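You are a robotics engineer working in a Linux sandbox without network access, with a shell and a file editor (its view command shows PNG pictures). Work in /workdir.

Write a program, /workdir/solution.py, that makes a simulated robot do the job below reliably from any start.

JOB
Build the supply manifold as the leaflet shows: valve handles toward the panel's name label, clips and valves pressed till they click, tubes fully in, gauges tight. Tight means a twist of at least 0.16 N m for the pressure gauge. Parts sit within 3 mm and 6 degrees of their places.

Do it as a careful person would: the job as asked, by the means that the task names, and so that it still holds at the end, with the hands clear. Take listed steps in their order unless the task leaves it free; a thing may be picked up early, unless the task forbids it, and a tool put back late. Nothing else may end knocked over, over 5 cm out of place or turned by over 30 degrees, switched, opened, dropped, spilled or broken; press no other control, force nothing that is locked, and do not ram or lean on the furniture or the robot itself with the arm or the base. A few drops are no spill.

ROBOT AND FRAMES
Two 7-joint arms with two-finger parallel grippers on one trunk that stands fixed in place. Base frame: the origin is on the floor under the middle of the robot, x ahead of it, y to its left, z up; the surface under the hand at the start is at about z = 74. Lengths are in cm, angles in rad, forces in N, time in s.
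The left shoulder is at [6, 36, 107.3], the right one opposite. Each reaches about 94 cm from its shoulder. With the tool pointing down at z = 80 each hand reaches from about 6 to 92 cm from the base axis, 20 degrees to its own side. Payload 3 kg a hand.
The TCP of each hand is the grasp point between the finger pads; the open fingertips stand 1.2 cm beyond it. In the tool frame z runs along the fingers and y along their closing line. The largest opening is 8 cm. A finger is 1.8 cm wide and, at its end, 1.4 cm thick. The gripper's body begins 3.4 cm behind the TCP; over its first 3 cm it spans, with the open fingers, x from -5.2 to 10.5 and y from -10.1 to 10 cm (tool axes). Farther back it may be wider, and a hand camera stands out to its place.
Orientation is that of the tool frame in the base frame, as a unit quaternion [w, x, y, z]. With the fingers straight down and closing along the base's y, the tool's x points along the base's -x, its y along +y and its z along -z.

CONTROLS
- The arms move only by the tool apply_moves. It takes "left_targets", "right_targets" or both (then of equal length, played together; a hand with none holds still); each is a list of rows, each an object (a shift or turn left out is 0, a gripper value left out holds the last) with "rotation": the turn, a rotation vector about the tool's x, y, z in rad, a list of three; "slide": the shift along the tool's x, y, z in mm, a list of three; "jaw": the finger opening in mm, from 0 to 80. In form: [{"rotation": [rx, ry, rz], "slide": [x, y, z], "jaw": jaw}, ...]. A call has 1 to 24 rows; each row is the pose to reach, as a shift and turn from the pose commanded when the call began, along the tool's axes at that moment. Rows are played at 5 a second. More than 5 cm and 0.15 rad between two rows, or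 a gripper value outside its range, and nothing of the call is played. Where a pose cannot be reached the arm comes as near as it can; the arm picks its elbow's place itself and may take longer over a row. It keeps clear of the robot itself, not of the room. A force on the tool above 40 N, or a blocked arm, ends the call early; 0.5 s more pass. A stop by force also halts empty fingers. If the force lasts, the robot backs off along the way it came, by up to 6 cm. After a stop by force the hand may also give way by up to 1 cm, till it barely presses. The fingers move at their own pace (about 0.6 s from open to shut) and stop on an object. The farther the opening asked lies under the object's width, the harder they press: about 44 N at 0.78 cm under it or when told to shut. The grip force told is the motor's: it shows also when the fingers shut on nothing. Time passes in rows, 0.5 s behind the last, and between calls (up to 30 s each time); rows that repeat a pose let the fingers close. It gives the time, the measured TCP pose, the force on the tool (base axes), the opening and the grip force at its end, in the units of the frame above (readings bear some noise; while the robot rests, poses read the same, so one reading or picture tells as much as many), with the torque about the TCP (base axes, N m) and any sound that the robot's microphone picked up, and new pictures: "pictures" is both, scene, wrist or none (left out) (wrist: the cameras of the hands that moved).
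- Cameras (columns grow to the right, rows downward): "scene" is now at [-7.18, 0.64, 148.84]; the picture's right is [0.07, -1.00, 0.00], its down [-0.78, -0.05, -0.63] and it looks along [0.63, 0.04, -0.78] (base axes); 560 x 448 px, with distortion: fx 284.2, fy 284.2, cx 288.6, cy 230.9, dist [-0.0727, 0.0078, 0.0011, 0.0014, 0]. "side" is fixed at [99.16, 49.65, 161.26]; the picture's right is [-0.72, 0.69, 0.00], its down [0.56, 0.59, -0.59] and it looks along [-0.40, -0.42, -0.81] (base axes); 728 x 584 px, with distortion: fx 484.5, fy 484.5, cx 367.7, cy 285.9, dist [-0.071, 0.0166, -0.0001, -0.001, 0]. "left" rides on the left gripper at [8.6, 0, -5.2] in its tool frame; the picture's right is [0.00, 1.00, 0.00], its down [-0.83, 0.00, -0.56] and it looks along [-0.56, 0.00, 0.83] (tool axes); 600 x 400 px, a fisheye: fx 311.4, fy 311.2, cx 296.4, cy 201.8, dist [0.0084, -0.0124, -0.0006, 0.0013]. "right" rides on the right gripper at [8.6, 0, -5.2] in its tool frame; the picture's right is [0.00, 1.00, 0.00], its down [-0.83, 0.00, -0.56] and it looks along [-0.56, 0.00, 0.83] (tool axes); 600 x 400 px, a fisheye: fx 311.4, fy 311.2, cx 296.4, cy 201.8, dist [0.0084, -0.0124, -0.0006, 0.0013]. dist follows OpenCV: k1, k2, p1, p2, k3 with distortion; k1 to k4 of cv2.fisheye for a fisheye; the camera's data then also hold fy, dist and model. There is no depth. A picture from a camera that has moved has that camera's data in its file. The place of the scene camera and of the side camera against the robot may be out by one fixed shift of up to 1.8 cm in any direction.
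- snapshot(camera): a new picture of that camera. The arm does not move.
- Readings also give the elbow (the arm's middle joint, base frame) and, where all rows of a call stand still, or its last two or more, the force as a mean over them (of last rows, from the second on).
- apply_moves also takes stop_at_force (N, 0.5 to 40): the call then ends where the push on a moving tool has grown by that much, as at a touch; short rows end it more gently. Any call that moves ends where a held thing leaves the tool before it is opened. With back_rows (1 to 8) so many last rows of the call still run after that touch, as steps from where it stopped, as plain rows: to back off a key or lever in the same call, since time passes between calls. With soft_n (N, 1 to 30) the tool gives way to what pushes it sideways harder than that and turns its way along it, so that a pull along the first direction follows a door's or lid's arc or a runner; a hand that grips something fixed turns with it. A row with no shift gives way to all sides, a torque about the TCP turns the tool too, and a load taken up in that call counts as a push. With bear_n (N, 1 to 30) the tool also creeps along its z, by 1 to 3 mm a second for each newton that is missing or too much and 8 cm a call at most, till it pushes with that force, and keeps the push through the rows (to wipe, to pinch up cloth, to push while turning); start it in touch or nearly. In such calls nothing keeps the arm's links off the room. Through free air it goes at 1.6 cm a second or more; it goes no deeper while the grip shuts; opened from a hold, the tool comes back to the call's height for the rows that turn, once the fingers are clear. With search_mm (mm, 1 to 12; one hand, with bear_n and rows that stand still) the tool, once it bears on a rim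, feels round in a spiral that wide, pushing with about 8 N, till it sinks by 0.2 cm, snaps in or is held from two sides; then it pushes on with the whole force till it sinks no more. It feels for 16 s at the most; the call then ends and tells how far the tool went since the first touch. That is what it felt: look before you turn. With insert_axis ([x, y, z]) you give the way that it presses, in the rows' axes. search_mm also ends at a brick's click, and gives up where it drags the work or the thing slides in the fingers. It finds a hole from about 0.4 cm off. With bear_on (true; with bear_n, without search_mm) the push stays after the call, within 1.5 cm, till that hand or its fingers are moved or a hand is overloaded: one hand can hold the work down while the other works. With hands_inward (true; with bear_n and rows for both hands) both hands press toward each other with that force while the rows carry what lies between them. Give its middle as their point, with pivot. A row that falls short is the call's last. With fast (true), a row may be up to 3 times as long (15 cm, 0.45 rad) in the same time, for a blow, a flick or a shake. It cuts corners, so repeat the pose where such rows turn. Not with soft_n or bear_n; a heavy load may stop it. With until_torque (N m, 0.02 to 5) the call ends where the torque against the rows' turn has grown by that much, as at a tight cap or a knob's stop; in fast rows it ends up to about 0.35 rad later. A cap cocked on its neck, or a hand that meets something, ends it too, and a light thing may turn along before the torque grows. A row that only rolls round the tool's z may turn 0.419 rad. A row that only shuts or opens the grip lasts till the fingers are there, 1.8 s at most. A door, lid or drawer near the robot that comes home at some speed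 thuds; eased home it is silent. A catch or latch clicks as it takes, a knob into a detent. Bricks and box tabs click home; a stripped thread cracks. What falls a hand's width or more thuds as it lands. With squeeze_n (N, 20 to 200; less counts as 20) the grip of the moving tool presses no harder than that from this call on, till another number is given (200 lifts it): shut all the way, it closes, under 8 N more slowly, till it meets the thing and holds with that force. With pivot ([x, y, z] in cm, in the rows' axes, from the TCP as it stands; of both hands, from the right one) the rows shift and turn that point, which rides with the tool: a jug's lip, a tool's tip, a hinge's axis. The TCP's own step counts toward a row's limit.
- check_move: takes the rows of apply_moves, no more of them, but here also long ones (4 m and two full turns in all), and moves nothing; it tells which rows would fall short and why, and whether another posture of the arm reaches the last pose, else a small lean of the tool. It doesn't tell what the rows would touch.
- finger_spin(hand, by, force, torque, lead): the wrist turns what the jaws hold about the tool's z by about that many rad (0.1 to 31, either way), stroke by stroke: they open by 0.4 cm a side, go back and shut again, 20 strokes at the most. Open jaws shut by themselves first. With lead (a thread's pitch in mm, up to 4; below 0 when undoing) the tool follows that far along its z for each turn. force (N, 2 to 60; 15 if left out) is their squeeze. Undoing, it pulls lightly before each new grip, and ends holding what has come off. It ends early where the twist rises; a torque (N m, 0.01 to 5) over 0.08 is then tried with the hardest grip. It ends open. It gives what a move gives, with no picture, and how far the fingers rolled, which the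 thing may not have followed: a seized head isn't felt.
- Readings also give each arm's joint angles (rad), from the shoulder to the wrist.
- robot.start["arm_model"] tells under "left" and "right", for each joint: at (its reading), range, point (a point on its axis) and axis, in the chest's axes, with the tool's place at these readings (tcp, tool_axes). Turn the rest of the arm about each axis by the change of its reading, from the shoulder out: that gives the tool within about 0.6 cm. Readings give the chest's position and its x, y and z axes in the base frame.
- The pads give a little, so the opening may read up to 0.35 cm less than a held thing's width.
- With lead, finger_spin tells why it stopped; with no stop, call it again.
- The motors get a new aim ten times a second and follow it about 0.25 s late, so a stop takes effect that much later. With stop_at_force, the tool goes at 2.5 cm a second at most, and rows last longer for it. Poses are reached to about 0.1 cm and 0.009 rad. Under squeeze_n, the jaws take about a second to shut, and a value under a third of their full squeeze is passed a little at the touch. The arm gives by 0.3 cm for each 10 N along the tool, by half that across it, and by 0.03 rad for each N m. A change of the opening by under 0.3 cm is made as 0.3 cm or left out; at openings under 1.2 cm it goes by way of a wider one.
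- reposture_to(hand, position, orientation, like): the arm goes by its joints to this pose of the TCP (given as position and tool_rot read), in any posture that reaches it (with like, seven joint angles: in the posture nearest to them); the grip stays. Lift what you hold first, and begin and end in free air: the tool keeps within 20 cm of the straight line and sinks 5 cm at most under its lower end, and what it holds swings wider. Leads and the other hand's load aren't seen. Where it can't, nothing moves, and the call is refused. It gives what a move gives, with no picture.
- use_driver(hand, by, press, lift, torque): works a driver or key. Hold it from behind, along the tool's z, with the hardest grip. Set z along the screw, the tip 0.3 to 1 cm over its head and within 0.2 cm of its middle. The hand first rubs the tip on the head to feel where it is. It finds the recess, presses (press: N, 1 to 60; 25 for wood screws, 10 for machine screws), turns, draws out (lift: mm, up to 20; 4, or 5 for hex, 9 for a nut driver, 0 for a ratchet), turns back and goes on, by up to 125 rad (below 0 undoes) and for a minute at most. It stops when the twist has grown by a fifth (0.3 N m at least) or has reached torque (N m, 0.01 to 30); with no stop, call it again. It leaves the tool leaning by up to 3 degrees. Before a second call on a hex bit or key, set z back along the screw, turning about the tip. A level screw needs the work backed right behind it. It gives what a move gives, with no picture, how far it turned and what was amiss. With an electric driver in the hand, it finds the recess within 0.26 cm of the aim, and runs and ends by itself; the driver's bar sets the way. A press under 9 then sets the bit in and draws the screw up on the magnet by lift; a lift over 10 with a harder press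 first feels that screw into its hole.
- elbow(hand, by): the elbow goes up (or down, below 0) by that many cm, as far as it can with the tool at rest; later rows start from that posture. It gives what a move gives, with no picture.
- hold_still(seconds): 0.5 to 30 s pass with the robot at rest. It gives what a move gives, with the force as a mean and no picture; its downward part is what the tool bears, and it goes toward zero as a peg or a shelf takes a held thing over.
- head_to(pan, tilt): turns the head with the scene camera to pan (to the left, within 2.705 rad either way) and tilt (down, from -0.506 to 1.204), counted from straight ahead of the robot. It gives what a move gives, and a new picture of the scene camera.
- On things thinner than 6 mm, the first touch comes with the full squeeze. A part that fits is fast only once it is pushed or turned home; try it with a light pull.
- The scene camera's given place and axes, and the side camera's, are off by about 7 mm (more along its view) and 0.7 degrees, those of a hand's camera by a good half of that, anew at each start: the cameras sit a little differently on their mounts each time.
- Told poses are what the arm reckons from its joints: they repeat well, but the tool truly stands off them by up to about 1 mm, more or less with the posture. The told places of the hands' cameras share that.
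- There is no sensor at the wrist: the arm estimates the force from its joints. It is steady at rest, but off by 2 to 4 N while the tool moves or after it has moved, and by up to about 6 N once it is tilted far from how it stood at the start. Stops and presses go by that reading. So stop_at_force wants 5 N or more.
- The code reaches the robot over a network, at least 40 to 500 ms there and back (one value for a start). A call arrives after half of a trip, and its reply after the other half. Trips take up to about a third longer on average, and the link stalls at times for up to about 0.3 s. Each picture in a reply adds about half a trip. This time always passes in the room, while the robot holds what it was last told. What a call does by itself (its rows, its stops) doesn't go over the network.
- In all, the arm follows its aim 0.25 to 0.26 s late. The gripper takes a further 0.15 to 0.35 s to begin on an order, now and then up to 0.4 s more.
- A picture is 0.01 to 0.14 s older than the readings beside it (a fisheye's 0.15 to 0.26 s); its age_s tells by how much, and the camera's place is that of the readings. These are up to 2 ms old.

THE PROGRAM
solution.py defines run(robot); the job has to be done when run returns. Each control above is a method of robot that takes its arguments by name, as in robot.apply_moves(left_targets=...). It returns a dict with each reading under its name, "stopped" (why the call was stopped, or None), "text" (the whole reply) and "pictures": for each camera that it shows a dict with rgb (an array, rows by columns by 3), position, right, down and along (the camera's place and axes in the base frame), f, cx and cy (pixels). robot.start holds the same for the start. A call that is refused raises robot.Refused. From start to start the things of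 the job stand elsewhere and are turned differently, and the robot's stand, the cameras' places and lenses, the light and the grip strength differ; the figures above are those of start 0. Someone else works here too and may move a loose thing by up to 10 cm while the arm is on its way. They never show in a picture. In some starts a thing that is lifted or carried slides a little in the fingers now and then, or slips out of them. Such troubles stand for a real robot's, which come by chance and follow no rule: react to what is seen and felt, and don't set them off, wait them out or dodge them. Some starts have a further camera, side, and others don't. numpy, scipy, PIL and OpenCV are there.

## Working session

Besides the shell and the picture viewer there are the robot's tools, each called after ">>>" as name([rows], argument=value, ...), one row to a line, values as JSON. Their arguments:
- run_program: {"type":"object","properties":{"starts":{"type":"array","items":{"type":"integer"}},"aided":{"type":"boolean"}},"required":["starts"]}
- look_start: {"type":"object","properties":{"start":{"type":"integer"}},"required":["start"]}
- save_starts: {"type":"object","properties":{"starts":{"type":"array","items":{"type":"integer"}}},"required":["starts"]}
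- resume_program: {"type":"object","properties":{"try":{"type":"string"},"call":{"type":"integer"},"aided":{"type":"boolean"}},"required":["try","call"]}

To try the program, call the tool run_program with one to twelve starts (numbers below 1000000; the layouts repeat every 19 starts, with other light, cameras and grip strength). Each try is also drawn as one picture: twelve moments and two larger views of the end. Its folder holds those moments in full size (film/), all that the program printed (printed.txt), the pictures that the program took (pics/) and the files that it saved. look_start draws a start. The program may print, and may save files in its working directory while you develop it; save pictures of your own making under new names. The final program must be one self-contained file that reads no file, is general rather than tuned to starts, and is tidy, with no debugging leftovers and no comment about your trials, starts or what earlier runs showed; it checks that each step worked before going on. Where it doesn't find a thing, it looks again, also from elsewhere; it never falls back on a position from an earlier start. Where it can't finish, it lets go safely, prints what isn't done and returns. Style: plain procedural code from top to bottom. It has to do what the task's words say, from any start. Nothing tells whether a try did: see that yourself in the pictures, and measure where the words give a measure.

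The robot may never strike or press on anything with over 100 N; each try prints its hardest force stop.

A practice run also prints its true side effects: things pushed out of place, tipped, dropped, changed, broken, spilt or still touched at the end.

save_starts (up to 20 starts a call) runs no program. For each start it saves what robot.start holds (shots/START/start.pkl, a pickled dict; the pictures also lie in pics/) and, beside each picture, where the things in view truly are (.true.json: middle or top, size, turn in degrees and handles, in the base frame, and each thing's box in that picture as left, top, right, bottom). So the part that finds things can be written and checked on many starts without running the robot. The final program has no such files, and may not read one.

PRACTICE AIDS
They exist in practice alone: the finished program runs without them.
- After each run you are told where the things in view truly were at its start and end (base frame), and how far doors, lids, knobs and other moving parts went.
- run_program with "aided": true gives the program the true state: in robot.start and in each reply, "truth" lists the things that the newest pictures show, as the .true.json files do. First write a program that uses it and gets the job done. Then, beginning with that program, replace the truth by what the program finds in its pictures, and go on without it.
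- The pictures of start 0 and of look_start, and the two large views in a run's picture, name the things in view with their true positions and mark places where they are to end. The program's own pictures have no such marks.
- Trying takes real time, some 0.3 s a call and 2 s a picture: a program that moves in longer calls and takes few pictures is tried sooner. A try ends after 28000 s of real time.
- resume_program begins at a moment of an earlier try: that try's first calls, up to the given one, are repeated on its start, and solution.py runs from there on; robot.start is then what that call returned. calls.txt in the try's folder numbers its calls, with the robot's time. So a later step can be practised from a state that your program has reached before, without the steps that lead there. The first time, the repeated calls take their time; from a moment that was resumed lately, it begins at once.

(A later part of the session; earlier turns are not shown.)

```bash
cd /workdir && ls -la && wc -l src/*.py
```

```text
total 24468
drwxr-xr-x 14 agent agent     4096 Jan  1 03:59 .
drwxr-xr-x 22 root  root      4096 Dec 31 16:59 ..
-rw-r--r--  1 agent agent     1731 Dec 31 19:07 G.json
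-rw-r--r--  1 agent agent      341 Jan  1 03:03 a.txt
-rw-r--r--  1 agent agent      199 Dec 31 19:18 alldet.sh
-rw-r--r--  1 agent agent      235 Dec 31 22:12 allmock.sh
-rw-r--r--  1 agent agent      189 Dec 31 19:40 allplan.sh
-rw-r--r--  1 agent agent      351 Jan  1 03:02 b.txt
-rw-r--r--  1 agent agent     2569 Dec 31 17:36 base.py
-rw-r--r--  1 agent agent      810 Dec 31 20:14 build.py
-rw-r--r--  1 agent agent     1330 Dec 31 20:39 crop.py
drwxr-xr-x  2 agent agent     4096 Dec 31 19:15 det
-rw-r--r--  1 agent agent     2274 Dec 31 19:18 det.py
-rw-r--r--  1 agent agent     2203 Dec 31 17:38 dev.py
-rw-r--r--  1 agent agent     1881 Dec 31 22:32 e.py
-rw-r--r--  1 agent agent     2224 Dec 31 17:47 e1.py
-rw-r--r--  1 agent agent     1027 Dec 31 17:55 e2.py
-rw-r--r--  1 agent agent     2814 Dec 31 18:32 e3.py
-rw-r--r--  1 agent agent     1913 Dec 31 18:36 e3b.py
-rw-r--r--  1 agent agent     1216 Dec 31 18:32 e3lib.py
-rw-r--r--  1 agent agent     2343 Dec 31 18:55 e4.py
-rw-r--r--  1 agent agent     5313 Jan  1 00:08 e5.py
-rw-r--r--  1 agent agent     9731 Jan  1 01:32 e6.py
-rw-r--r--  1 agent agent     4890 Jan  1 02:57 e7.py
-rw-r--r--  1 agent agent     3086 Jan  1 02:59 e8.py
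-rw-r--r--  1 agent agent     4716 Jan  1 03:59 e9.py
-rw-r--r--  1 agent agent      285 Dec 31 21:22 ed.py
-rw-r--r--  1 agent agent      886 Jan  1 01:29 ev.py
-rw-r--r--  1 agent agent    35933 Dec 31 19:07 fit.pkl
-rw-r--r--  1 agent agent     5911 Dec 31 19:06 fitshape.py
-rw-r--r--  1 agent agent      906 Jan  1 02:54 held.py
-rw-r--r--  1 agent agent     1463 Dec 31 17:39 kin_test.py
-rw-r--r--  1 agent agent 12336144 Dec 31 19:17 la.npy
-rw-r--r--  1 agent agent     1880 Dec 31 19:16 labels.py
-rw-r--r--  1 agent agent 12084160 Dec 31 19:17 lb.npy
-rw-r--r--  1 agent agent     5530 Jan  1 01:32 lib.py
-rw-r--r--  1 agent agent     6082 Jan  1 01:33 mock.py
-rw-r--r--  1 agent agent      824 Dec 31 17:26 montage.py
-rw-r--r--  1 agent agent      693 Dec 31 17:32 mv.py
-rw-r--r--  1 agent agent     2579 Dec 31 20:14 old_x_dev.py
drwxr-xr-x  2 agent agent     4096 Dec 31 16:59 pics
-rw-r--r--  1 agent agent    10558 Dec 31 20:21 ps.txt
-rw-r--r--  1 agent agent     3214 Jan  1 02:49 rep.py
drwxr-xr-x 79 agent agent     4096 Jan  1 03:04 runs
-rw-r--r--  1 agent agent     4236 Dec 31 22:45 s9.pkl
-rw-r--r--  1 agent agent      565 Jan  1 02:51 seg.py
drwxr-xr-x 29 agent agent     4096 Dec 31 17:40 shots
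-rw-r--r--  1 agent agent     1034 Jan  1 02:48 slides.py
-rw-r--r--  1 agent agent   125810 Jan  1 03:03 solution.py
drwxr-xr-x  2 agent agent     4096 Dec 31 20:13 src
drwxr-xr-x  2 agent agent     4096 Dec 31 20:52 src_016
drwxr-xr-x  2 agent agent     4096 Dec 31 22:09 src_018
drwxr-xr-x  2 agent agent     4096 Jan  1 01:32 src_019
drwxr-xr-x  2 agent agent     4096 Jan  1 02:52 src_020
drwxr-xr-x  2 agent agent     4096 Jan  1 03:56 src_021
-rw-r--r--  1 agent agent     1285 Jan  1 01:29 st.py
drwxr-xr-x  3 agent agent     4096 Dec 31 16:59 start0
-rw-r--r--  1 agent agent      255 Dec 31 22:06 t.py
-rw-r--r--  1 agent agent     1126 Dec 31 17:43 t1.py
-rw-r--r--  1 agent agent      917 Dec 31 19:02 t10.py
-rw-r--r--  1 agent agent      704 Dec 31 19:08 t11.py
-rw-r--r--  1 agent agent      568 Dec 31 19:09 t12.py
-rw-r--r--  1 agent agent      523 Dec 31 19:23 t13.py
-rw-r--r--  1 agent agent     2500 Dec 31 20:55 t14.py
-rw-r--r--  1 agent agent     1683 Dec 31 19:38 t15.py
-rw-r--r--  1 agent agent      514 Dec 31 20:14 t16.py
-rw-r--r--  1 agent agent      724 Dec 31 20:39 t17.py
-rw-r--r--  1 agent agent     1219 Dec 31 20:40 t18.py
-rw-r--r--  1 agent agent      974 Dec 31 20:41 t19.py
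-rw-r--r--  1 agent agent      692 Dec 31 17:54 t2.py
-rw-r--r--  1 agent agent     1700 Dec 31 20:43 t20.py
-rw-r--r--  1 agent agent      544 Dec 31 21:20 t21.py
-rw-r--r--  1 agent agent     1731 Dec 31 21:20 t22.py
-rw-r--r--  1 agent agent      530 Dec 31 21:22 t23.py
-rw-r--r--  1 agent agent     1498 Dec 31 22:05 t24.py
-rw-r--r--  1 agent agent     1169 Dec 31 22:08 t25.py
-rw-r--r--  1 agent agent     1266 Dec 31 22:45 t26.py
-rw-r--r--  1 agent agent      881 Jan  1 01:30 t27.py
-rw-r--r--  1 agent agent      594 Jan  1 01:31 t28.py
-rw-r--r--  1 agent agent      647 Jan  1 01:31 t29.py
-rw-r--r--  1 agent agent      280 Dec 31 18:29 t3.py
-rw-r--r--  1 agent agent     1272 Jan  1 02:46 t30.py
-rw-r--r--  1 agent agent      394 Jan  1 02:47 t31.py
-rw-r--r--  1 agent agent     1940 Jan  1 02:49 t32.py
-rw-r--r--  1 agent agent      974 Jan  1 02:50 t33.py
-rw-r--r--  1 agent agent     1283 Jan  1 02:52 t34.py
-rw-r--r--  1 agent agent      990 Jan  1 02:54 t35.py
-rw-r--r--  1 agent agent     1294 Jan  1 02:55 t36.py
-rw-r--r--  1 agent agent     1223 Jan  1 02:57 t37.py
-rw-r--r--  1 agent agent     1438 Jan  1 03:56 t38.py
-rw-r--r--  1 agent agent      620 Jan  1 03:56 t39.py
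-rw-r--r--  1 agent agent     1825 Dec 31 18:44 t4.py
-rw-r--r--  1 agent agent      607 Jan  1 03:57 t40.py
-rw-r--r--  1 agent agent     1037 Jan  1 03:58 t41.py
-rw-r--r--  1 agent agent      836 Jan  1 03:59 t42.py
-rw-r--r--  1 agent agent      802 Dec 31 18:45 t5.py
-rw-r--r--  1 agent agent      978 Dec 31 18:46 t6.py
-rw-r--r--  1 agent agent     1760 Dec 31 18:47 t7.py
-rw-r--r--  1 agent agent      526 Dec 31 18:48 t8.py
-rw-r--r--  1 agent agent      295 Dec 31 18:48 t8b.py
-rw-r--r--  1 agent agent      302 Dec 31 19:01 t9.py
-rw-r--r--  1 agent agent     1711 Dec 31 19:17 train.py
drwxr-xr-x  2 agent agent     4096 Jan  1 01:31 v
-rw-r--r--  1 agent agent     1258 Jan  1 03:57 why.py
-rw-r--r--  1 agent agent      827 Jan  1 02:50 yaw.py
   115 src/a_head.py
    78 src/b_kin.py
   198 src/c_shapes.py
   314 src/d_move.py
   296 src/e_see.py
   302 src/f_find.py
   309 src/g_grasp.py
   318 src/h_look.py
   459 src/i_work.py
   114 src/x_dev.py
  2503 total
```

```bash
cd /workdir && cat src/a_head.py src/b_kin.py src/c_shapes.py
```

```text
"""Builds the supply manifold with two arms and their hand cameras.

Lengths are in cm and angles in rad. A pose is a 4 x 4 matrix; most helpers also take stacks of them.
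"""
import contextlib
import functools
import itertools
import math
from types import SimpleNamespace

import cv2
import numpy as np
from scipy import ndimage, sparse
from scipy.linalg import block_diag
from scipy.spatial.distance import cdist
from scipy.spatial.transform import Rotation

ARMS = ("left", "right")
OTHER = {"left": "right", "right": "left"}
SIDE = {"left": 1.0, "right": -1.0}
X, Y, Z = np.eye(3)

state = SimpleNamespace()


class Setback(Exception):
    """A step did not work out; the caller may look again and retry it."""


def among(thing, things):
    return any(thing is other for other in things)


# ---------------------------------------------------------------- poses

def norm(v):
    return np.linalg.norm(v, axis=-1)


def unit(v):
    v = np.asarray(v, float)
    return v / np.maximum(norm(v), 1e-12)[..., None]


def pose(position=(0, 0, 0), rotation=np.eye(3)):
    position, rotation = np.asarray(position, float), np.asarray(rotation, float)
    out = np.zeros(np.broadcast_shapes(position.shape[:-1], rotation.shape[:-2]) + (4, 4))
    out[..., :3, :3], out[..., :3, 3], out[..., 3, 3] = rotation, position, 1.0
    return out


def shift(x=0.0, y=0.0, z=0.0):
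    return pose(np.stack(np.broadcast_arrays(x, y, z), -1))


def spin(vector):
    """The pose that turns by a rotation vector."""
    vector = np.asarray(vector, float)
    matrix = Rotation.from_rotvec(vector.reshape(-1, 3)).as_matrix()
    return pose(rotation=matrix.reshape(vector.shape + (3,)))


def turn(axis, angle):
    return spin(np.asarray(angle, float)[..., None] * axis)


def turn_vector(poses):
    vector = Rotation.from_matrix(poses[..., :3, :3].reshape(-1, 3, 3)).as_rotvec()
    return vector.reshape(poses.shape[:-2] + (3,))


def inverse(poses):
    back = np.swapaxes(poses[..., :3, :3], -1, -2)
    return pose(-(back @ poses[..., :3, 3:])[..., 0], back)


def place(poses, points):
    """Points (n, 3) carried by a pose, or by each of a stack of poses."""
    return np.asarray(points, float) @ np.swapaxes(poses[..., :3, :3], -1, -2) + poses[..., None, :3, 3]


def frame(position, z_axis, x_hint):
    z_axis = unit(z_axis)
    y_axis = unit(np.cross(z_axis, x_hint))
    return pose(position, np.stack(np.broadcast_arrays(np.cross(y_axis, z_axis), y_axis, z_axis), -1))


def moved(poses, offset):
    """Poses shifted along the base's axes."""
    return pose(poses[..., :3, 3] + offset, poses[..., :3, :3])


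def gap(first, second):
    """Distance and angle between poses."""
    step = inverse(first) @ second
    return norm(step[..., :3, 3]), norm(turn_vector(step))


def blend(first, second, shares):
    step = inverse(first) @ second
    shares = np.asarray(shares, float)[:, None]
    return first @ moved(spin(shares * turn_vector(step)), shares * step[:3, 3])


def combinations(*choices):
    """All products of one pose from each stack, in order."""
    out = np.eye(4)[None]
    for stack in choices:
        out = (out[:, None] @ np.reshape(stack, (1, -1, 4, 4))).reshape(-1, 4, 4)
    return out


DOWN = turn(Y, math.pi)


# ---------------------------------------------------------------- the arms' kinematics

def read_arm_model(arm):
    told = state.reply["arm_model"][arm]
    chest = pose(state.reply["chest position"], np.transpose(state.reply["chest axes"]))
    axes = unit(np.array(told["axis"]) @ chest[:3, :3].T)
    cross = np.array([np.cross(np.eye(3), axis) for axis in axes])
    tool = chest @ frame(told["tcp"], told["tool_axes"][2], told["tool_axes"][0])
    return SimpleNamespace(at=np.array(told["at"]), limits=np.array(told["range"]), axes=axes, cross=cross,
                           points=place(chest, told["point"]), tool=tool)


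def forward(arm, angles):
    """Tool poses, Jacobians and joint centres for a stack of joint angles."""
    model = state.model[arm]
    change = (angles - model.at)[..., None, None]
    turns = np.eye(3) + np.sin(change) * model.cross + (1 - np.cos(change)) * (model.cross @ model.cross)
    links = pose(model.points - (turns @ model.points[..., None])[..., 0], turns)
    for joint in range(1, 7):
        links[:, joint] = links[:, joint - 1] @ links[:, joint]
    axes = (links[..., :3, :3] @ model.axes[..., None])[..., 0]
    centres = (links[..., :3, :3] @ model.points[..., None])[..., 0] + links[..., :3, 3]
    tool = links[:, 6] @ model.tool
    jacobian = np.concatenate([np.cross(axes, tool[:, None, :3, 3] - centres) / 30, axes], -1)
    return tool, np.swapaxes(jacobian, 1, 2), centres


def track(arm, angles, goals, rounds, free=np.ones(7)):
    """Least joint motion toward the goals, as the arm makes it. Gives the angles and what is missed."""
    for done in range(rounds + 1):
        tool, jacobian, _ = forward(arm, angles)
        error = np.concatenate([(goals[:, :3, 3] - tool[:, :3, 3]) / 30, turn_vector(goals @ inverse(tool))], 1)
        if done == rounds:
            return angles, norm(error) * 30
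        jacobian = jacobian * free
        across = np.swapaxes(jacobian, 1, 2)
        step = (across @ np.linalg.solve(jacobian @ across + 2e-4 * np.eye(6), error[..., None]))[..., 0]
        angles = angles + step / np.maximum(1.0, np.abs(step).max(1, keepdims=True) / 0.5)


def joint_room(arm, angles):
    """How far the tightest joint is from its end; a stretched elbow counts as an end."""
    low, high = state.model[arm].limits.T
    return np.minimum(np.minimum(angles - low, high - angles).min(-1), angles[..., 3] - 0.62)


# The joints that may move while the elbow stays up.
ELBOW_UP = np.array([1, 1, 0, 1, 1, 1, 1.0])


def posture(arm, goals):
    """Elbow-up joint angles for the goals, and their room to the joints' ends (below 0: out of reach)."""
    model = state.model[arm]
    ahead = goals[:, :3, 3] - 15 * goals[:, :3, 2] - model.points[0]
    angles = np.tile([0.0, 0.2, 0.0, 2.0, 0.0, 1.0, -0.8], (len(goals), 1))
    angles[:, 0] = np.arctan2(ahead[:, 1], ahead[:, 0]) * model.axes[0, 2]
    tool = forward(arm, angles)[0]
    swing = np.cross(tool[:, :3, 2], goals[:, :3, 2])
    swing = unit(swing) * np.arctan2(norm(swing), (tool[:, :3, 2] * goals[:, :3, 2]).sum(1))[:, None]
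    roll = turn_vector(inverse(spin(swing) @ tool) @ goals)[:, 2]
    angles[:, 6] += roll * np.sign(model.axes[6] @ model.tool[:3, 2])
    angles, missed = track(arm, angles, goals, 10, free=ELBOW_UP)
    middle = model.limits[6].mean()
    angles[:, 6] = (angles[:, 6] - middle + math.pi) % (2 * math.pi) - math.pi + middle
    return angles, np.where(missed < 0.05, joint_room(arm, angles), -1.0)


def follow(arm, start, paths):
    """Joint angles along a stack of tool paths, and each path's least room to the joints' ends."""
    angles = np.broadcast_to(start, (len(paths), 7))
    trail, room = [], np.full(len(paths), np.inf)
    for index in range(paths.shape[1]):
        angles, missed = track(arm, angles, paths[:, index], 2)
        room = np.minimum(room, np.where(missed < 0.3, joint_room(arm, angles), -1.0))
        trail.append(angles)
    return np.stack(trail, 1), room


# ---------------------------------------------------------------- shapes of the parts and of the hand

COLOURS = ("green", "wood", "brass", "copper", "red", "blue", "black", "white", "other")
SOLID = np.dtype([("pose", float, (4, 4)), ("half", float, 3), ("round", bool), ("colour", int)])

TABLE = 74.0
BOARD, PANEL = 0.9, 1.85
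ROW = {"red": 5.0, "blue": -3.8}
SADDLE, PIN = 12.2, 2.06
STUBS, NIPPLE = (-8.4, -3.0, 2.4), 8.0
LEAN = 0.52
PEG, PEGS = 0.45, np.array([(x, y, 0) for x in (4, -2) for y in (-10.5, -3.5, 3.5)] + [(-0.4, 11, 0)])


def box(centre, size, colour="other", turned=np.eye(4)):
    return shift(*centre) @ turned, np.array(size) / 2, False, COLOURS.index(colour)


def rod(centre, radius, length, colour="other", turned=np.eye(4)):
    return shift(*centre) @ turned, (radius, radius, length / 2), True, COLOURS.index(colour)


def panel_shape(colour):
    solids = [box((0, 0, PANEL / 2), (32.85, 18.85, PANEL), "wood"), box((0, -8.5, PANEL), (12, 1.4, 0.04), "white")]
    for colour, row in ROW.items():
        solids.append(box((0, row - 2.8, PANEL), (7, 1.6, 0.04), colour))
        for end in (-1, 1):
            solids.append(box((end * SADDLE, row, 2.24), (2.0, 5.6, 0.78), colour))
            solids.append(box((end * 14.51, row, 2.95), (0.76, 2.38, 2.2), colour))
            for side in (-1, 1):
                solids.append(rod((end * SADDLE, row + side * PIN, 4.1), 0.49, 2.94, colour))
                solids.append(rod((end * SADDLE, row + side * PIN, 6.13), 0.27, 1.14))
    return solids


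def board_shape(colour):
    return [box((0, 0, BOARD / 2), (23.85, 29.85, BOARD), "wood")]


def leaflet_shape(colour):
    return [box((0, 0, 15), (0.3, 42, 30), "white")]


def header_shape(colour):
    solids = [box((0, 0, 0), (26.3, 2.9, 2.9), "brass"), rod((NIPPLE, 0, 2.15), 0.6, 1.4, "brass")]
    solids += [box((end * 13.55, 0, 0), (0.8, 2.75, 2.75), colour) for end in (-1, 1)]
    for along in STUBS:
        solids += [rod((along, 0, 1.67), 1.22, 0.45, "brass"), rod((along, 0, 2.83), 0.77, 1.88, "copper"),
                   rod((along, 0, 3.78), 0.59, 0.04, "black")]
    return solids


def clip_shape(colour):
    return [box((0, 0, 0), (1.8, 5.8, 1.18), "black")]


def gauge_shape(colour):
    return [rod((0, 0, 1.03), 2.08, 1.68, "black"), rod((0, 0, 2.04), 1.87, 0.34, "black"),
            rod((0, 0, 2.22), 1.82, 0.04, "white"), rod((0, 0, -0.98), 1.04, 2.35, "brass")]


def valve_shape(colour):
    return [rod((0, 0, 0), 1.3, 5.2, "brass"), rod((0, 0, 0), 1.38, 1.8, "brass"), rod((0, 0, 2.78), 1.25, 0.36, "black"),
            rod((0, 0, -2.78), 1.25, 0.36, "black"), rod((0, -1.7, 0), 0.38, 0.8, "brass", turn(X, math.pi / 2)),
            box((0, -2.35, 0), (0.85, 0.6, 3.25), colour)]


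def tube_shape(colour):
    return [rod((0, 0, 0), 0.79, 7.5, colour)]


SHAPES = {"panel": panel_shape, "board": board_shape, "leaflet": leaflet_shape, "header": header_shape,
          "clip": clip_shape, "gauge": gauge_shape, "valve": valve_shape, "tube": tube_shape}

PARTS = ("header", "tube", "gauge", "valve", "clip")
ROUND = turn(Z, np.arange(24) * math.pi / 12)
SYMMETRIES = {"header": ROUND[:1], "clip": ROUND[::12], "gauge": ROUND, "valve": ROUND[:1], "tube": ROUND}

# These parts look alike either way up, but are made to go on one way only.
REVERSIBLE, FLIP = ("clip", "valve", "tube"), turn(Y, math.pi)


def either_way_up(kind):
    return np.array([np.eye(4), FLIP][:1 + (kind in REVERSIBLE)])


PALM = np.array([box((0, 0, -4.9), (4.4, 20.6, 3.0)), box((0, 0, -9.0), (6.0, 20.8, 5.2)),
                 box((-4.0, 0, -6.5), (2.5, 3.4, 4.0)), box((9.3, 0, -6.4), (2.6, 2.6, 2.6), turned=turn(Y, -0.6)),
                 box((5.6, 0, -8.0), (7.0, 1.0, 1.0), turned=turn(Y, -0.4)), box((0, 0, -13.5), (6.4, 19, 4.4)),
                 rod((0, 0, -19), 4.6, 16)], SOLID)


def finger_shape(opening):
    solids = []
    for side in (-1, 1):
        solids += [box((0, side * (opening / 2 + 0.73), 0.3), (1.8, 1.46, 1.8)),
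                   box((0, side * (opening / 2 + 1.4), -1.1), (2.0, 1.4, 1.0)),
                   box((0, side * (opening / 2 + 1.7), -2.5), (2.1, 1.9, 1.8))]
    return np.array(solids, SOLID)


def placed(where, solids, grown=0.0):
    solids = solids.copy()
    solids["pose"] = where @ solids["pose"]
    solids["half"] += grown
    return solids


def surface(solids, spacing):
    """Points on the solids' surfaces, edges included."""
    points = []
    for solid in solids:
        half = solid["half"]
        ticks = [np.linspace(-reach, reach, 1 + math.ceil(2 * reach / spacing)) for reach in half]
        if solid["round"]:
            rings = [(half[0], z) for z in ticks[2]]
            rings += [(radius, end * half[2]) for radius in ticks[0][:-1] if radius >= 0 for end in (-1, 1)]
            own = np.array([(radius * math.cos(angle), radius * math.sin(angle), z) for radius, z in rings
                            for angle in np.linspace(0, 2 * math.pi, 2 + int(7 * radius / spacing))[:-1]])
        else:
            own = np.stack(np.meshgrid(*ticks), -1).reshape(-1, 3)
            own = own[(np.abs(own) > half - 1e-9).any(1)]
        points.append(place(solid["pose"], own))
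    return np.concatenate(points)


def distance_to(solids, points):
    """Distance from points (..., 3) to the nearest solid; below 0 inside."""
    flat, back = np.float32(points).reshape(-1, 3).T, np.float32(inverse(solids["pose"]))
    own = np.abs(back[:, :3, :3] @ flat + back[:, :3, 3:])
    own[solids["round"], 0], own[solids["round"], 1] = np.hypot(*own[solids["round"], :2].swapaxes(0, 1)), 0
    beyond = own - np.float32(solids["half"])[..., None]
    distances = np.sqrt((np.maximum(beyond, 0) ** 2).sum(1)) + np.minimum(beyond.max(1), 0)
    return distances.min(0).reshape(np.shape(points)[:-1])


def cast(solids, origins, rays):
    """For unit rays: the distance to the first solid that each meets, and its index (-1: none)."""
    origins = np.broadcast_to(origins, rays.shape)
    centres = solids["pose"][:, :3, 3]
    ahead = rays @ centres.T - (rays * origins).sum(1)[:, None]
    apart = (centres ** 2).sum(1) - 2 * origins @ centres.T + (origins ** 2).sum(1)[:, None] - ahead ** 2
    ray, index = np.nonzero(apart < (solids["half"] ** 2).sum(1))
    axes, half, is_round = solids["pose"][index, :3, :3], solids["half"][index], solids["round"][index]
    start = np.einsum("ni,nij->nj", origins[ray] - centres[index], axes)
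    way = np.einsum("ni,nij->nj", rays[ray], axes) + 1e-12
    middle, reach = -start / way, half / np.abs(way)
    slope = (way[:, :2] ** 2).sum(1)
    closest = -(start[:, :2] * way[:, :2]).sum(1) / slope
    inside = (half[:, 0] ** 2 - ((start[:, :2] + closest[:, None] * way[:, :2]) ** 2).sum(1)) / slope
    middle[is_round, :2] = closest[is_round, None]
    reach[is_round, :2] = (np.sign(inside) * np.sqrt(np.abs(inside)))[is_round, None]
    enter, leave = (middle - reach).max(1), (middle + reach).min(1)
    hits = np.nonzero((enter < leave) & (enter > 0))[0]
    hits = hits[np.argsort(-enter[hits])]
    depth, first = np.full(len(rays), np.inf), np.full(len(rays), -1)
    depth[ray[hits]], first[ray[hits]] = enter[hits], index[hits]
    return depth, first


def rims(solids, spacing):
    """Points on the solids' sharp edges, with the edge's direction, its two faces' normals and its solid."""
    found, owners = [], []
    for index, solid in enumerate(solids):
        half, own = solid["half"], []
        if solid["round"]:
            for angle in np.linspace(0, 2 * math.pi, max(12, int(6.3 * half[0] / spacing)), endpoint=False):
                out = math.cos(angle) * X + math.sin(angle) * Y
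                own += [(half * (out + cap), np.cross(Z, out), out, cap) for cap in (Z, -Z)]
        else:
            for along, first, second in ((X, Y, Z), (Y, Z, X), (Z, X, Y)):
                count = round(2 * half @ along / spacing)
                for step, one, two in itertools.product(range(count), (first, -first), (second, -second)):
                    own.append((half * (along * ((2 * step + 1) / count - 1) + one + two), along, one, two))
        own = np.reshape(own, (-1, 4, 3)) @ solid["pose"][:3, :3].T
        own[:, 0] += solid["pose"][:3, 3]
        found.append(own)
        owners += [index] * len(own)
    return np.concatenate(found), np.array(owners)


@functools.lru_cache(None)
def shape_of(kind, colour):
    solids = np.array(SHAPES[kind](colour), SOLID)
    size = (norm(solids["pose"][:, :3, 3]) + norm(solids["half"])).max()
    spacing = 0.25 if size < 8 else 0.5
    return dict(solids=solids, size=size, spacing=spacing, rims=rims(solids, spacing),
                dense=surface(solids, 0.18), points=surface(solids, 2 * spacing))


def new_thing(kind, colour, where):
    return SimpleNamespace(kind=kind, colour=colour, pose=where, mounted=False, top_known=False,
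                           **shape_of(kind, colour))


PALM_POINTS = np.concatenate([surface(PALM[:5], 0.8), surface(PALM[5:], 1.5)])
```

```bash
cd /workdir && cat src/d_move.py
```

```text
# ---------------------------------------------------------------- free space

CELL, CORNER, CELLS = 0.2, np.array([10.0, -90.0]), (600, 900)
MARGINS, WIDE, NARROW, WALL = (0.1, 0.3, 0.6, 1.0, 2.0), 2.0, 1.0, 200


def cells_of(points):
    return tuple(np.clip((points[..., axis] - CORNER[axis]) / CELL, 0, CELLS[axis] - 1).astype(int) for axis in (0, 1))


def disc(radius):
    span = np.arange(-math.ceil(radius), math.ceil(radius) + 1)
    return (np.hypot(span[:, None], span) <= radius + 0.01).astype(np.uint8)


def height_map(without=()):
    """The height of everything known to stand on the table."""
    heights = state.ground.copy()
    for thing in standing():
        if not among(thing, without):
            points = place(thing.pose, thing.dense)
            np.maximum.at(heights, cells_of(points), points[:, 2].astype(np.float32))
    return heights


def obstacles(without=()):
    """Height maps, widened by each of the margins."""
    heights = height_map(without)
    return [cv2.dilate(heights, disc(margin / CELL)) for margin in MARGINS]


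def room_around(maps, poses, points, above=1.0):
    """The widest margin that the points keep at each pose; `above` scales its upright part."""
    room = np.zeros(len(poses))
    for first in range(0, len(poses), 500):
        part = np.float32(poses[first:first + 500, :3])
        there = (part[..., :3] @ np.float32(points).T + part[..., 3:]).swapaxes(1, 2)
        rows, columns = cells_of(there)
        cells, alive = rows * CELLS[1] + columns, np.arange(len(there))
        for margin, heights in zip(MARGINS, maps):
            alive = alive[(there[alive, :, 2] - heights.take(cells[alive])).min(1) > above * margin + 0.05]
            room[first + alive] = margin
    return room


# Balls that cover an arm: the joint that each hangs on, its radius, and its offsets along the joints' axes.
LINKS = [(0, 6.5, {1: -6}), (0, 6.5, {1: 6}), (0, 6.5, {2: 12}), (0, 6.5, {2: 22}), (3, 6.5, {3: -6}), (3, 6.5, {3: 6}),
         (5, 6.5, {4: -32}), (5, 6.5, {4: -24}), (5, 5, {4: -17, 5: 6}), (5, 4.5, {4: -9, 5: 8}), (5, 6, {5: 7}),
         (5, 5.5, {}), (6, 5, {6: -15}), (6, 5, {6: -7})]
LINK_JOINTS, LINK_RADII = (np.array([link[column] for link in LINKS]) for column in (0, 1))
LINK_OFFSETS = np.array([[offsets.get(joint, 0) for joint in range(7)] for _, _, offsets in LINKS])
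HAND_BALLS = np.array([(0, -6, -7), (0, 6, -7), (6, 0, -6), (0, 0, -2), (0, 4, -14), (0, 0, -21)])
UNDERSIDE = unit([(*around[:2, 0], -slope) for slope in (0.2, 1.2) for around in ROUND[::3]] + [-Z])


def link_balls(arm, angles):
    """Centres of the balls along an arm; the arms are each other's mirror image."""
    _, jacobian, centres = forward(arm, angles)
    return centres[:, LINK_JOINTS] - SIDE[arm] * LINK_OFFSETS @ np.swapaxes(jacobian[:, 3:], 1, 2)


def links_room(maps, arm, angles, berth=WIDE):
    """How far an arm's links keep from the walls and above what is on the table, beyond their berth."""
    balls = link_balls(arm, angles)
    walls = ((state.back, state.left) - balls[..., :2]).min(2) - LINK_RADII
    points = balls[:, 6:, None] + (LINK_RADII[6:, None, None] + 1.5 * berth - 2) * UNDERSIDE
    heights = maps[-1][cells_of(points)]
    return np.minimum(walls.min(1) - 3, (points[..., 2] - heights * (heights < WALL)).min((1, 2)) - 2)


def arms_apart(arm, angles, other_angles):
    """The distance between the arms, and between each arm and the other's hand."""
    own, other = (np.concatenate([link_balls(which, at), place(forward(which, at)[0], HAND_BALLS)], 1)
                  for which, at in ((arm, angles), (OTHER[arm], other_angles)))
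    radii = np.append(LINK_RADII, [5.5] * len(HAND_BALLS))
    gaps = norm(own[:, :, None] - other[:, None]) - radii[:, None] - radii
    gaps[:, len(LINKS):, len(LINKS):] = np.inf
    return gaps.min((1, 2))


# ---------------------------------------------------------------- moving

def tool_pose(arm):
    w, x, y, z = state.reply[f"{arm}_tool_rot"]
    return pose(state.reply[f"{arm}_position"], Rotation.from_quat([x, y, z, w]).as_matrix())


def joints(arm):
    return np.array(state.reply[f"{arm}_joint angles"])


def opening(arm):
    return state.reply[f"{arm}_opening"]


def force(arm):
    return np.array(state.reply[f"{arm}_wrist_force"])


def command(control, **arguments):
    try:
        state.reply = getattr(state.robot, control)(**arguments)
    except state.robot.Refused as refusal:
        raise Setback(f"{control} was refused: {refusal}")
    state.clicks += "snap" in state.reply["text"]
    for arm, hold in state.holds.items():
        hold.thing.pose = tool_pose(arm) @ inverse(hold.grasp)
    return state.reply


def rows_for(arm, path, jaw=None):
    steps = inverse(tool_pose(arm)) @ path
    grip = {} if jaw is None else {"jaw": float(np.clip(jaw * 10, 0, 80))}
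    return [{"rotation": rotation.tolist(), "slide": (step[:3, 3] * 10).tolist(), **grip}
            for step, rotation in zip(steps, turn_vector(steps))]


def play(arm, path, jaw=None, **options):
    return command("apply_moves", **{f"{arm}_targets": rows_for(arm, np.asarray(path), jaw)}, **options)


def paced(corners, pace):
    """Poses through the corners, at most `pace` cm apart and with a like limit on their turn."""
    distances, angles = gap(corners[:-1], corners[1:])
    marks = np.concatenate([[0], np.cumsum(np.maximum(distances / pace, angles / min(0.125, pace * 0.05)) + 1e-6)])
    path = []
    for mark in np.linspace(0, marks[-1], 1 + math.ceil(marks[-1]))[1:]:
        leg = min(np.searchsorted(marks, mark) - 1, len(corners) - 2)
        path.append(blend(corners[leg], corners[leg + 1], [(mark - marks[leg]) / (marks[leg + 1] - marks[leg])])[0])


def failure(arm, where, message):
    """The setback of a hand at a pose; such poses are shunned from now on."""
    state.failed.append((arm, where))
    return Setback(message)


def ill_luck(arm, tools):
    """The cost of the failures that a hand has met with near each pose."""
    return sum(2.5 * (norm(tools[:, :2, 3] - where[:2, 3]) < 5) * (gap(where, tools)[1] < 0.5)
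               for which, where in state.failed if which == arm)


def glide(arm, corners, pace=2.0, jaw=None, **options):
    """Moves through the given poses and checks that the tool got there."""
    path = paced(np.concatenate([tool_pose(arm)[None], np.reshape(corners, (-1, 4, 4))]), pace)
    for leg in np.array_split(path, math.ceil(len(path) / 20)):
        reply = play(arm, np.concatenate([leg, leg[-1:]]), jaw, **options)
        if not reply["stopped"] and norm(force(arm)) < 14 and 0.2 < gap(tool_pose(arm), leg[-1])[0] < 2:
            reply = play(arm, [leg[-1]] * 2, jaw, **options)
        distance, angle = gap(tool_pose(arm), leg[-1])
        if reply["stopped"] or distance > 0.6 or angle > 0.04:
            raise failure(arm, path[-1], f"the {arm} hand did not get to its aim ({reply['stopped'] or 'it fell short'})")


def set_jaws(arm, width, **options):
    play(arm, [tool_pose(arm)] * 5, width, **options)


def carried_points(arm):
    """Points on a hand and on its load, which may swing in the fingers, the more so the longer its lever."""
    points = [PALM_POINTS[::3], surface(finger_shape(opening(arm)), 1.0)]
    if arm in state.holds:
        hold = state.holds[arm]
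        sway = 0.1 + 0.012 * WEIGHT[hold.thing.kind] * norm(hold.grasp[:3, 3])
        points += list(place(turn(Y, sway * np.array([0, 1, -1])) @ inverse(hold.grasp), hold.thing.points[::3]))
    return np.concatenate(points)


def carried_solids(arm, tool):
    load = [placed(tool @ inverse(hold.grasp), hold.thing.solids) for which, hold in state.holds.items() if which == arm]
    return np.concatenate([hand_solids(tool, opening(arm), False)] + load)


def lines(arm, goal, goal_angles, winding=False):
    """Ways to the goal, the best first: up, across with the wrist's natural turn, and down."""
    start, angles = tool_pose(arm), joints(arm)
    shares = np.linspace(0, 1, 25)[:, None]
    turning = forward(arm, angles + shares * (goal_angles - angles))[0]
    turning[0], turning[-1] = start, goal
    inward = unit((state.model[arm].points[0] - (start[:3, 3] + goal[:3, 3]) / 2) * [1, 1, 0])
    shapes = [(height, height, *bulge * inward) for height in (0, 84, 88, 93, 98, 104, 111) for bulge in (0, 8, -10)]
    if winding:
        shapes = np.random.default_rng(len(state.failed)).uniform((78, 78, -20, -20, 0), (112, 112, 20, 20, 15), (80, 5))
    paths = []
    for first, last, *bulge in shapes:
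        ends = [np.append(end[:2, 3], max(end[2, 3], height)) for end, height in ((start, first), (goal, last))]
        across = pose(ends[0] + shares * (ends[1] - ends[0]) + np.sin(math.pi * shares) * bulge, turning[:, :3, :3])
        paths.append(np.concatenate([blend(start, across[0], LEG), across[1:-1], blend(across[-1], goal, LEG)]))
    paths = np.array(paths)
    trails, rooms = follow(arm, angles, paths)
    drifts = np.abs(trails[:, -1] - goal_angles).max(1)
    costs = gap(paths[:, :-1], paths[:, 1:])[0].sum(1) + 30 * np.maximum(drifts - 0.3, 0)
    usable = (rooms > 0.03) & (joint_room(arm, trails[:, -1]) > 0.05) & (drifts < (2 if winding else 0.9))
    return [SimpleNamespace(path=paths[index], trail=trails[index], by_joints=False)
            for index in np.argsort(costs, kind="stable") if usable[index]]


def swings(arm, goal, goal_angles):
    """Ways to the goal, the lowest first: up, or up and away from the shoulder; across by the joints; and down."""
    ends = []
    for tool, angles in ((tool_pose(arm), joints(arm)), (goal, goal_angles)):
        outward = unit((tool[:3, 3] - state.model[arm].points[0]) * [1, 1, 0])
        rises = np.outer([0, 4, 8, 13, 19, 26], Z).tolist() + np.outer([8, 16], Z + 0.5 * outward).tolist()
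        paths = moved(tool, np.array(rises)[:, None] * LEG[:, None])
        trails, rooms = follow(arm, angles, paths)
        ends.append([(rise[2], path, trail) for rise, path, trail, room in zip(rises, paths, trails, rooms)
                     if room > min(0.03, joint_room(arm, angles) - 0.01)])
    for (_, up, rising), (_, down, falling) in sorted(itertools.product(*ends), key=lambda pair: pair[0][0] + pair[1][0]):
        middle = np.linspace(rising[-1], falling[-1], 25)
        yield SimpleNamespace(path=np.concatenate([up, forward(arm, middle)[0], down[::-1]]),
                              trail=np.concatenate([rising, middle, falling[::-1]]), by_joints=True)


LEG, ALOFT = np.linspace(0, 1, 6), 134
ROUTES = (lines, swings, functools.partial(lines, winding=True))


def clear_of_other(arm, way, other_angles, berth=WIDE):
    """Whether an arm that goes this way keeps away from the other one, or at least comes no nearer."""
    apart = arms_apart(arm, way.trail, other_angles[None])
    other_hand = carried_solids(OTHER[arm], forward(OTHER[arm], other_angles[None])[0][0])
    hands = distance_to(other_hand, place(way.path, carried_points(arm)[::3])).min(1)
    return apart.min() > min(2 * berth, apart[0] - 0.3) and hands.min() > min(1.5 * berth, hands[0] - 0.3)


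def plan_travel(arm, goal, maps, berth, routes=ROUTES, other_angles=None):
    """The first clear way to the goal, or None. The berth round the hand may shrink only right over the way's ends."""
    angles, room = posture(arm, goal[None])
    points = carried_points(arm)
    for way in (way for route in routes if room[0] > 0.03 for way in route(arm, goal, angles[0])):
        fine, links = paced(way.path, 1.2), links_room(maps, arm, way.trail, berth)
        aside = np.min([norm(fine[:, :2, 3] - end[:2, 3]) + gap(fine, end)[1] * 10 for end in way.path[[0, -1]]], 0)
        if (links.min() > min(0, links[0] - 0.3) and (room_around(maps, fine, points) >= np.minimum(aside - 0.2, berth)).all()
                and clear_of_other(arm, way, joints(OTHER[arm]) if other_angles is None else other_angles, berth)):
            return way
    return None


def swing(arm, angles):
    """Takes an arm to a posture by its joints, in short steps so that it keeps to the straight way there."""
    for like in np.linspace(joints(arm), angles, 1 + math.ceil(np.abs(angles - joints(arm)).max() / 0.6))[1:]:
        tool = forward(arm, like[None])[0][0]
        x, y, z, w = Rotation.from_matrix(tool[:3, :3]).as_quat().tolist()
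        reply = command("reposture_to", hand=arm, position=tool[:3, 3].tolist(), orientation=[w, x, y, z], like=like.tolist())
        if reply["stopped"]:
            raise failure(arm, tool, f"the {arm} arm was stopped ({reply['stopped']})")


def straighten_elbow(arm, maps):
    """Gives an arm whose elbow has drifted aside its upright posture again, where there is room for that."""
    here = tool_pose(arm)
    angles, room = posture(arm, here[None])
    trail = np.linspace(joints(arm), angles[0], 20)
    elbows = forward(arm, trail[[0, -1]])[2][:, 3]
    if room[0] > 0.03 and (np.abs(trail[-1] - trail[0]).max() > 0.35 or norm(elbows[1] - elbows[0]) > 5):
        way, links = SimpleNamespace(path=forward(arm, trail)[0], trail=trail), links_room(maps, arm, trail)
        if (room_around(maps, way.path, carried_points(arm)).min() >= 2 and gap(here, way.path)[0].max() < 8
                and links.min() > min(0, links[0] - 0.3) and clear_of_other(arm, way, joints(OTHER[arm]))):
            swing(arm, angles[0])


def go(arm, way, maps, jaw=None):
    pace = 3.0 if arm in state.holds else 4.0
    if way.by_joints:
        glide(arm, way.path[len(LEG) - 1], pace)
        swing(arm, way.trail[-len(LEG)])
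    glide(arm, way.path[-1] if way.by_joints else way.path, pace, jaw)
    straighten_elbow(arm, maps)


def rest_pose(arm, height=110):
    return shift(37, SIDE[arm] * 36, height) @ DOWN


def find_way(arm, goal, maps, berth):
    """A clear way to the goal, or None; the other hand makes way for it if it holds nothing."""
    other = OTHER[arm]
    for routes in (ROUTES[:1], ROUTES[1:]):
        way = plan_travel(arm, goal, maps, berth, routes)
        for aside in () if other in state.holds else (rest_pose(other), rest_pose(other, ALOFT)):
            if not way and plan_travel(arm, goal, maps, berth, routes, posture(other, aside[None])[0][0]):
                retreat = plan_travel(other, aside, maps, berth)
                if retreat:
                    go(other, retreat, maps)
                    way = plan_travel(arm, goal, maps, berth, routes)
        if way:
            return way
    return None


def travel(arm, goal, jaw=None, detours=True):
    """Takes the hand through free air to the goal; if need be by way of the open middle, or with a narrower berth."""
    maps = obstacles()
    straighten_elbow(arm, maps)
    for berth in (WIDE, NARROW):
        way = find_way(arm, goal, maps, berth)
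        detour = detours and not way and find_way(arm, shift(52, SIDE[arm] * 22, 102) @ DOWN, maps, berth)
        if detour:
            go(arm, detour, maps)
            way = find_way(arm, goal, maps, berth)
        if way:
            return go(arm, way, maps, jaw)
    raise failure(arm, goal, f"no clear way for the {arm} hand")


def retire(arm):
    """Takes a hand out of the way, as far as that can be done."""
    for aside in (rest_pose(arm), rest_pose(arm, ALOFT), moved(tool_pose(arm), 10 * Z)):
        try:
            return travel(arm, aside)
        except Setback as setback:
            print("Setback:", setback)
```

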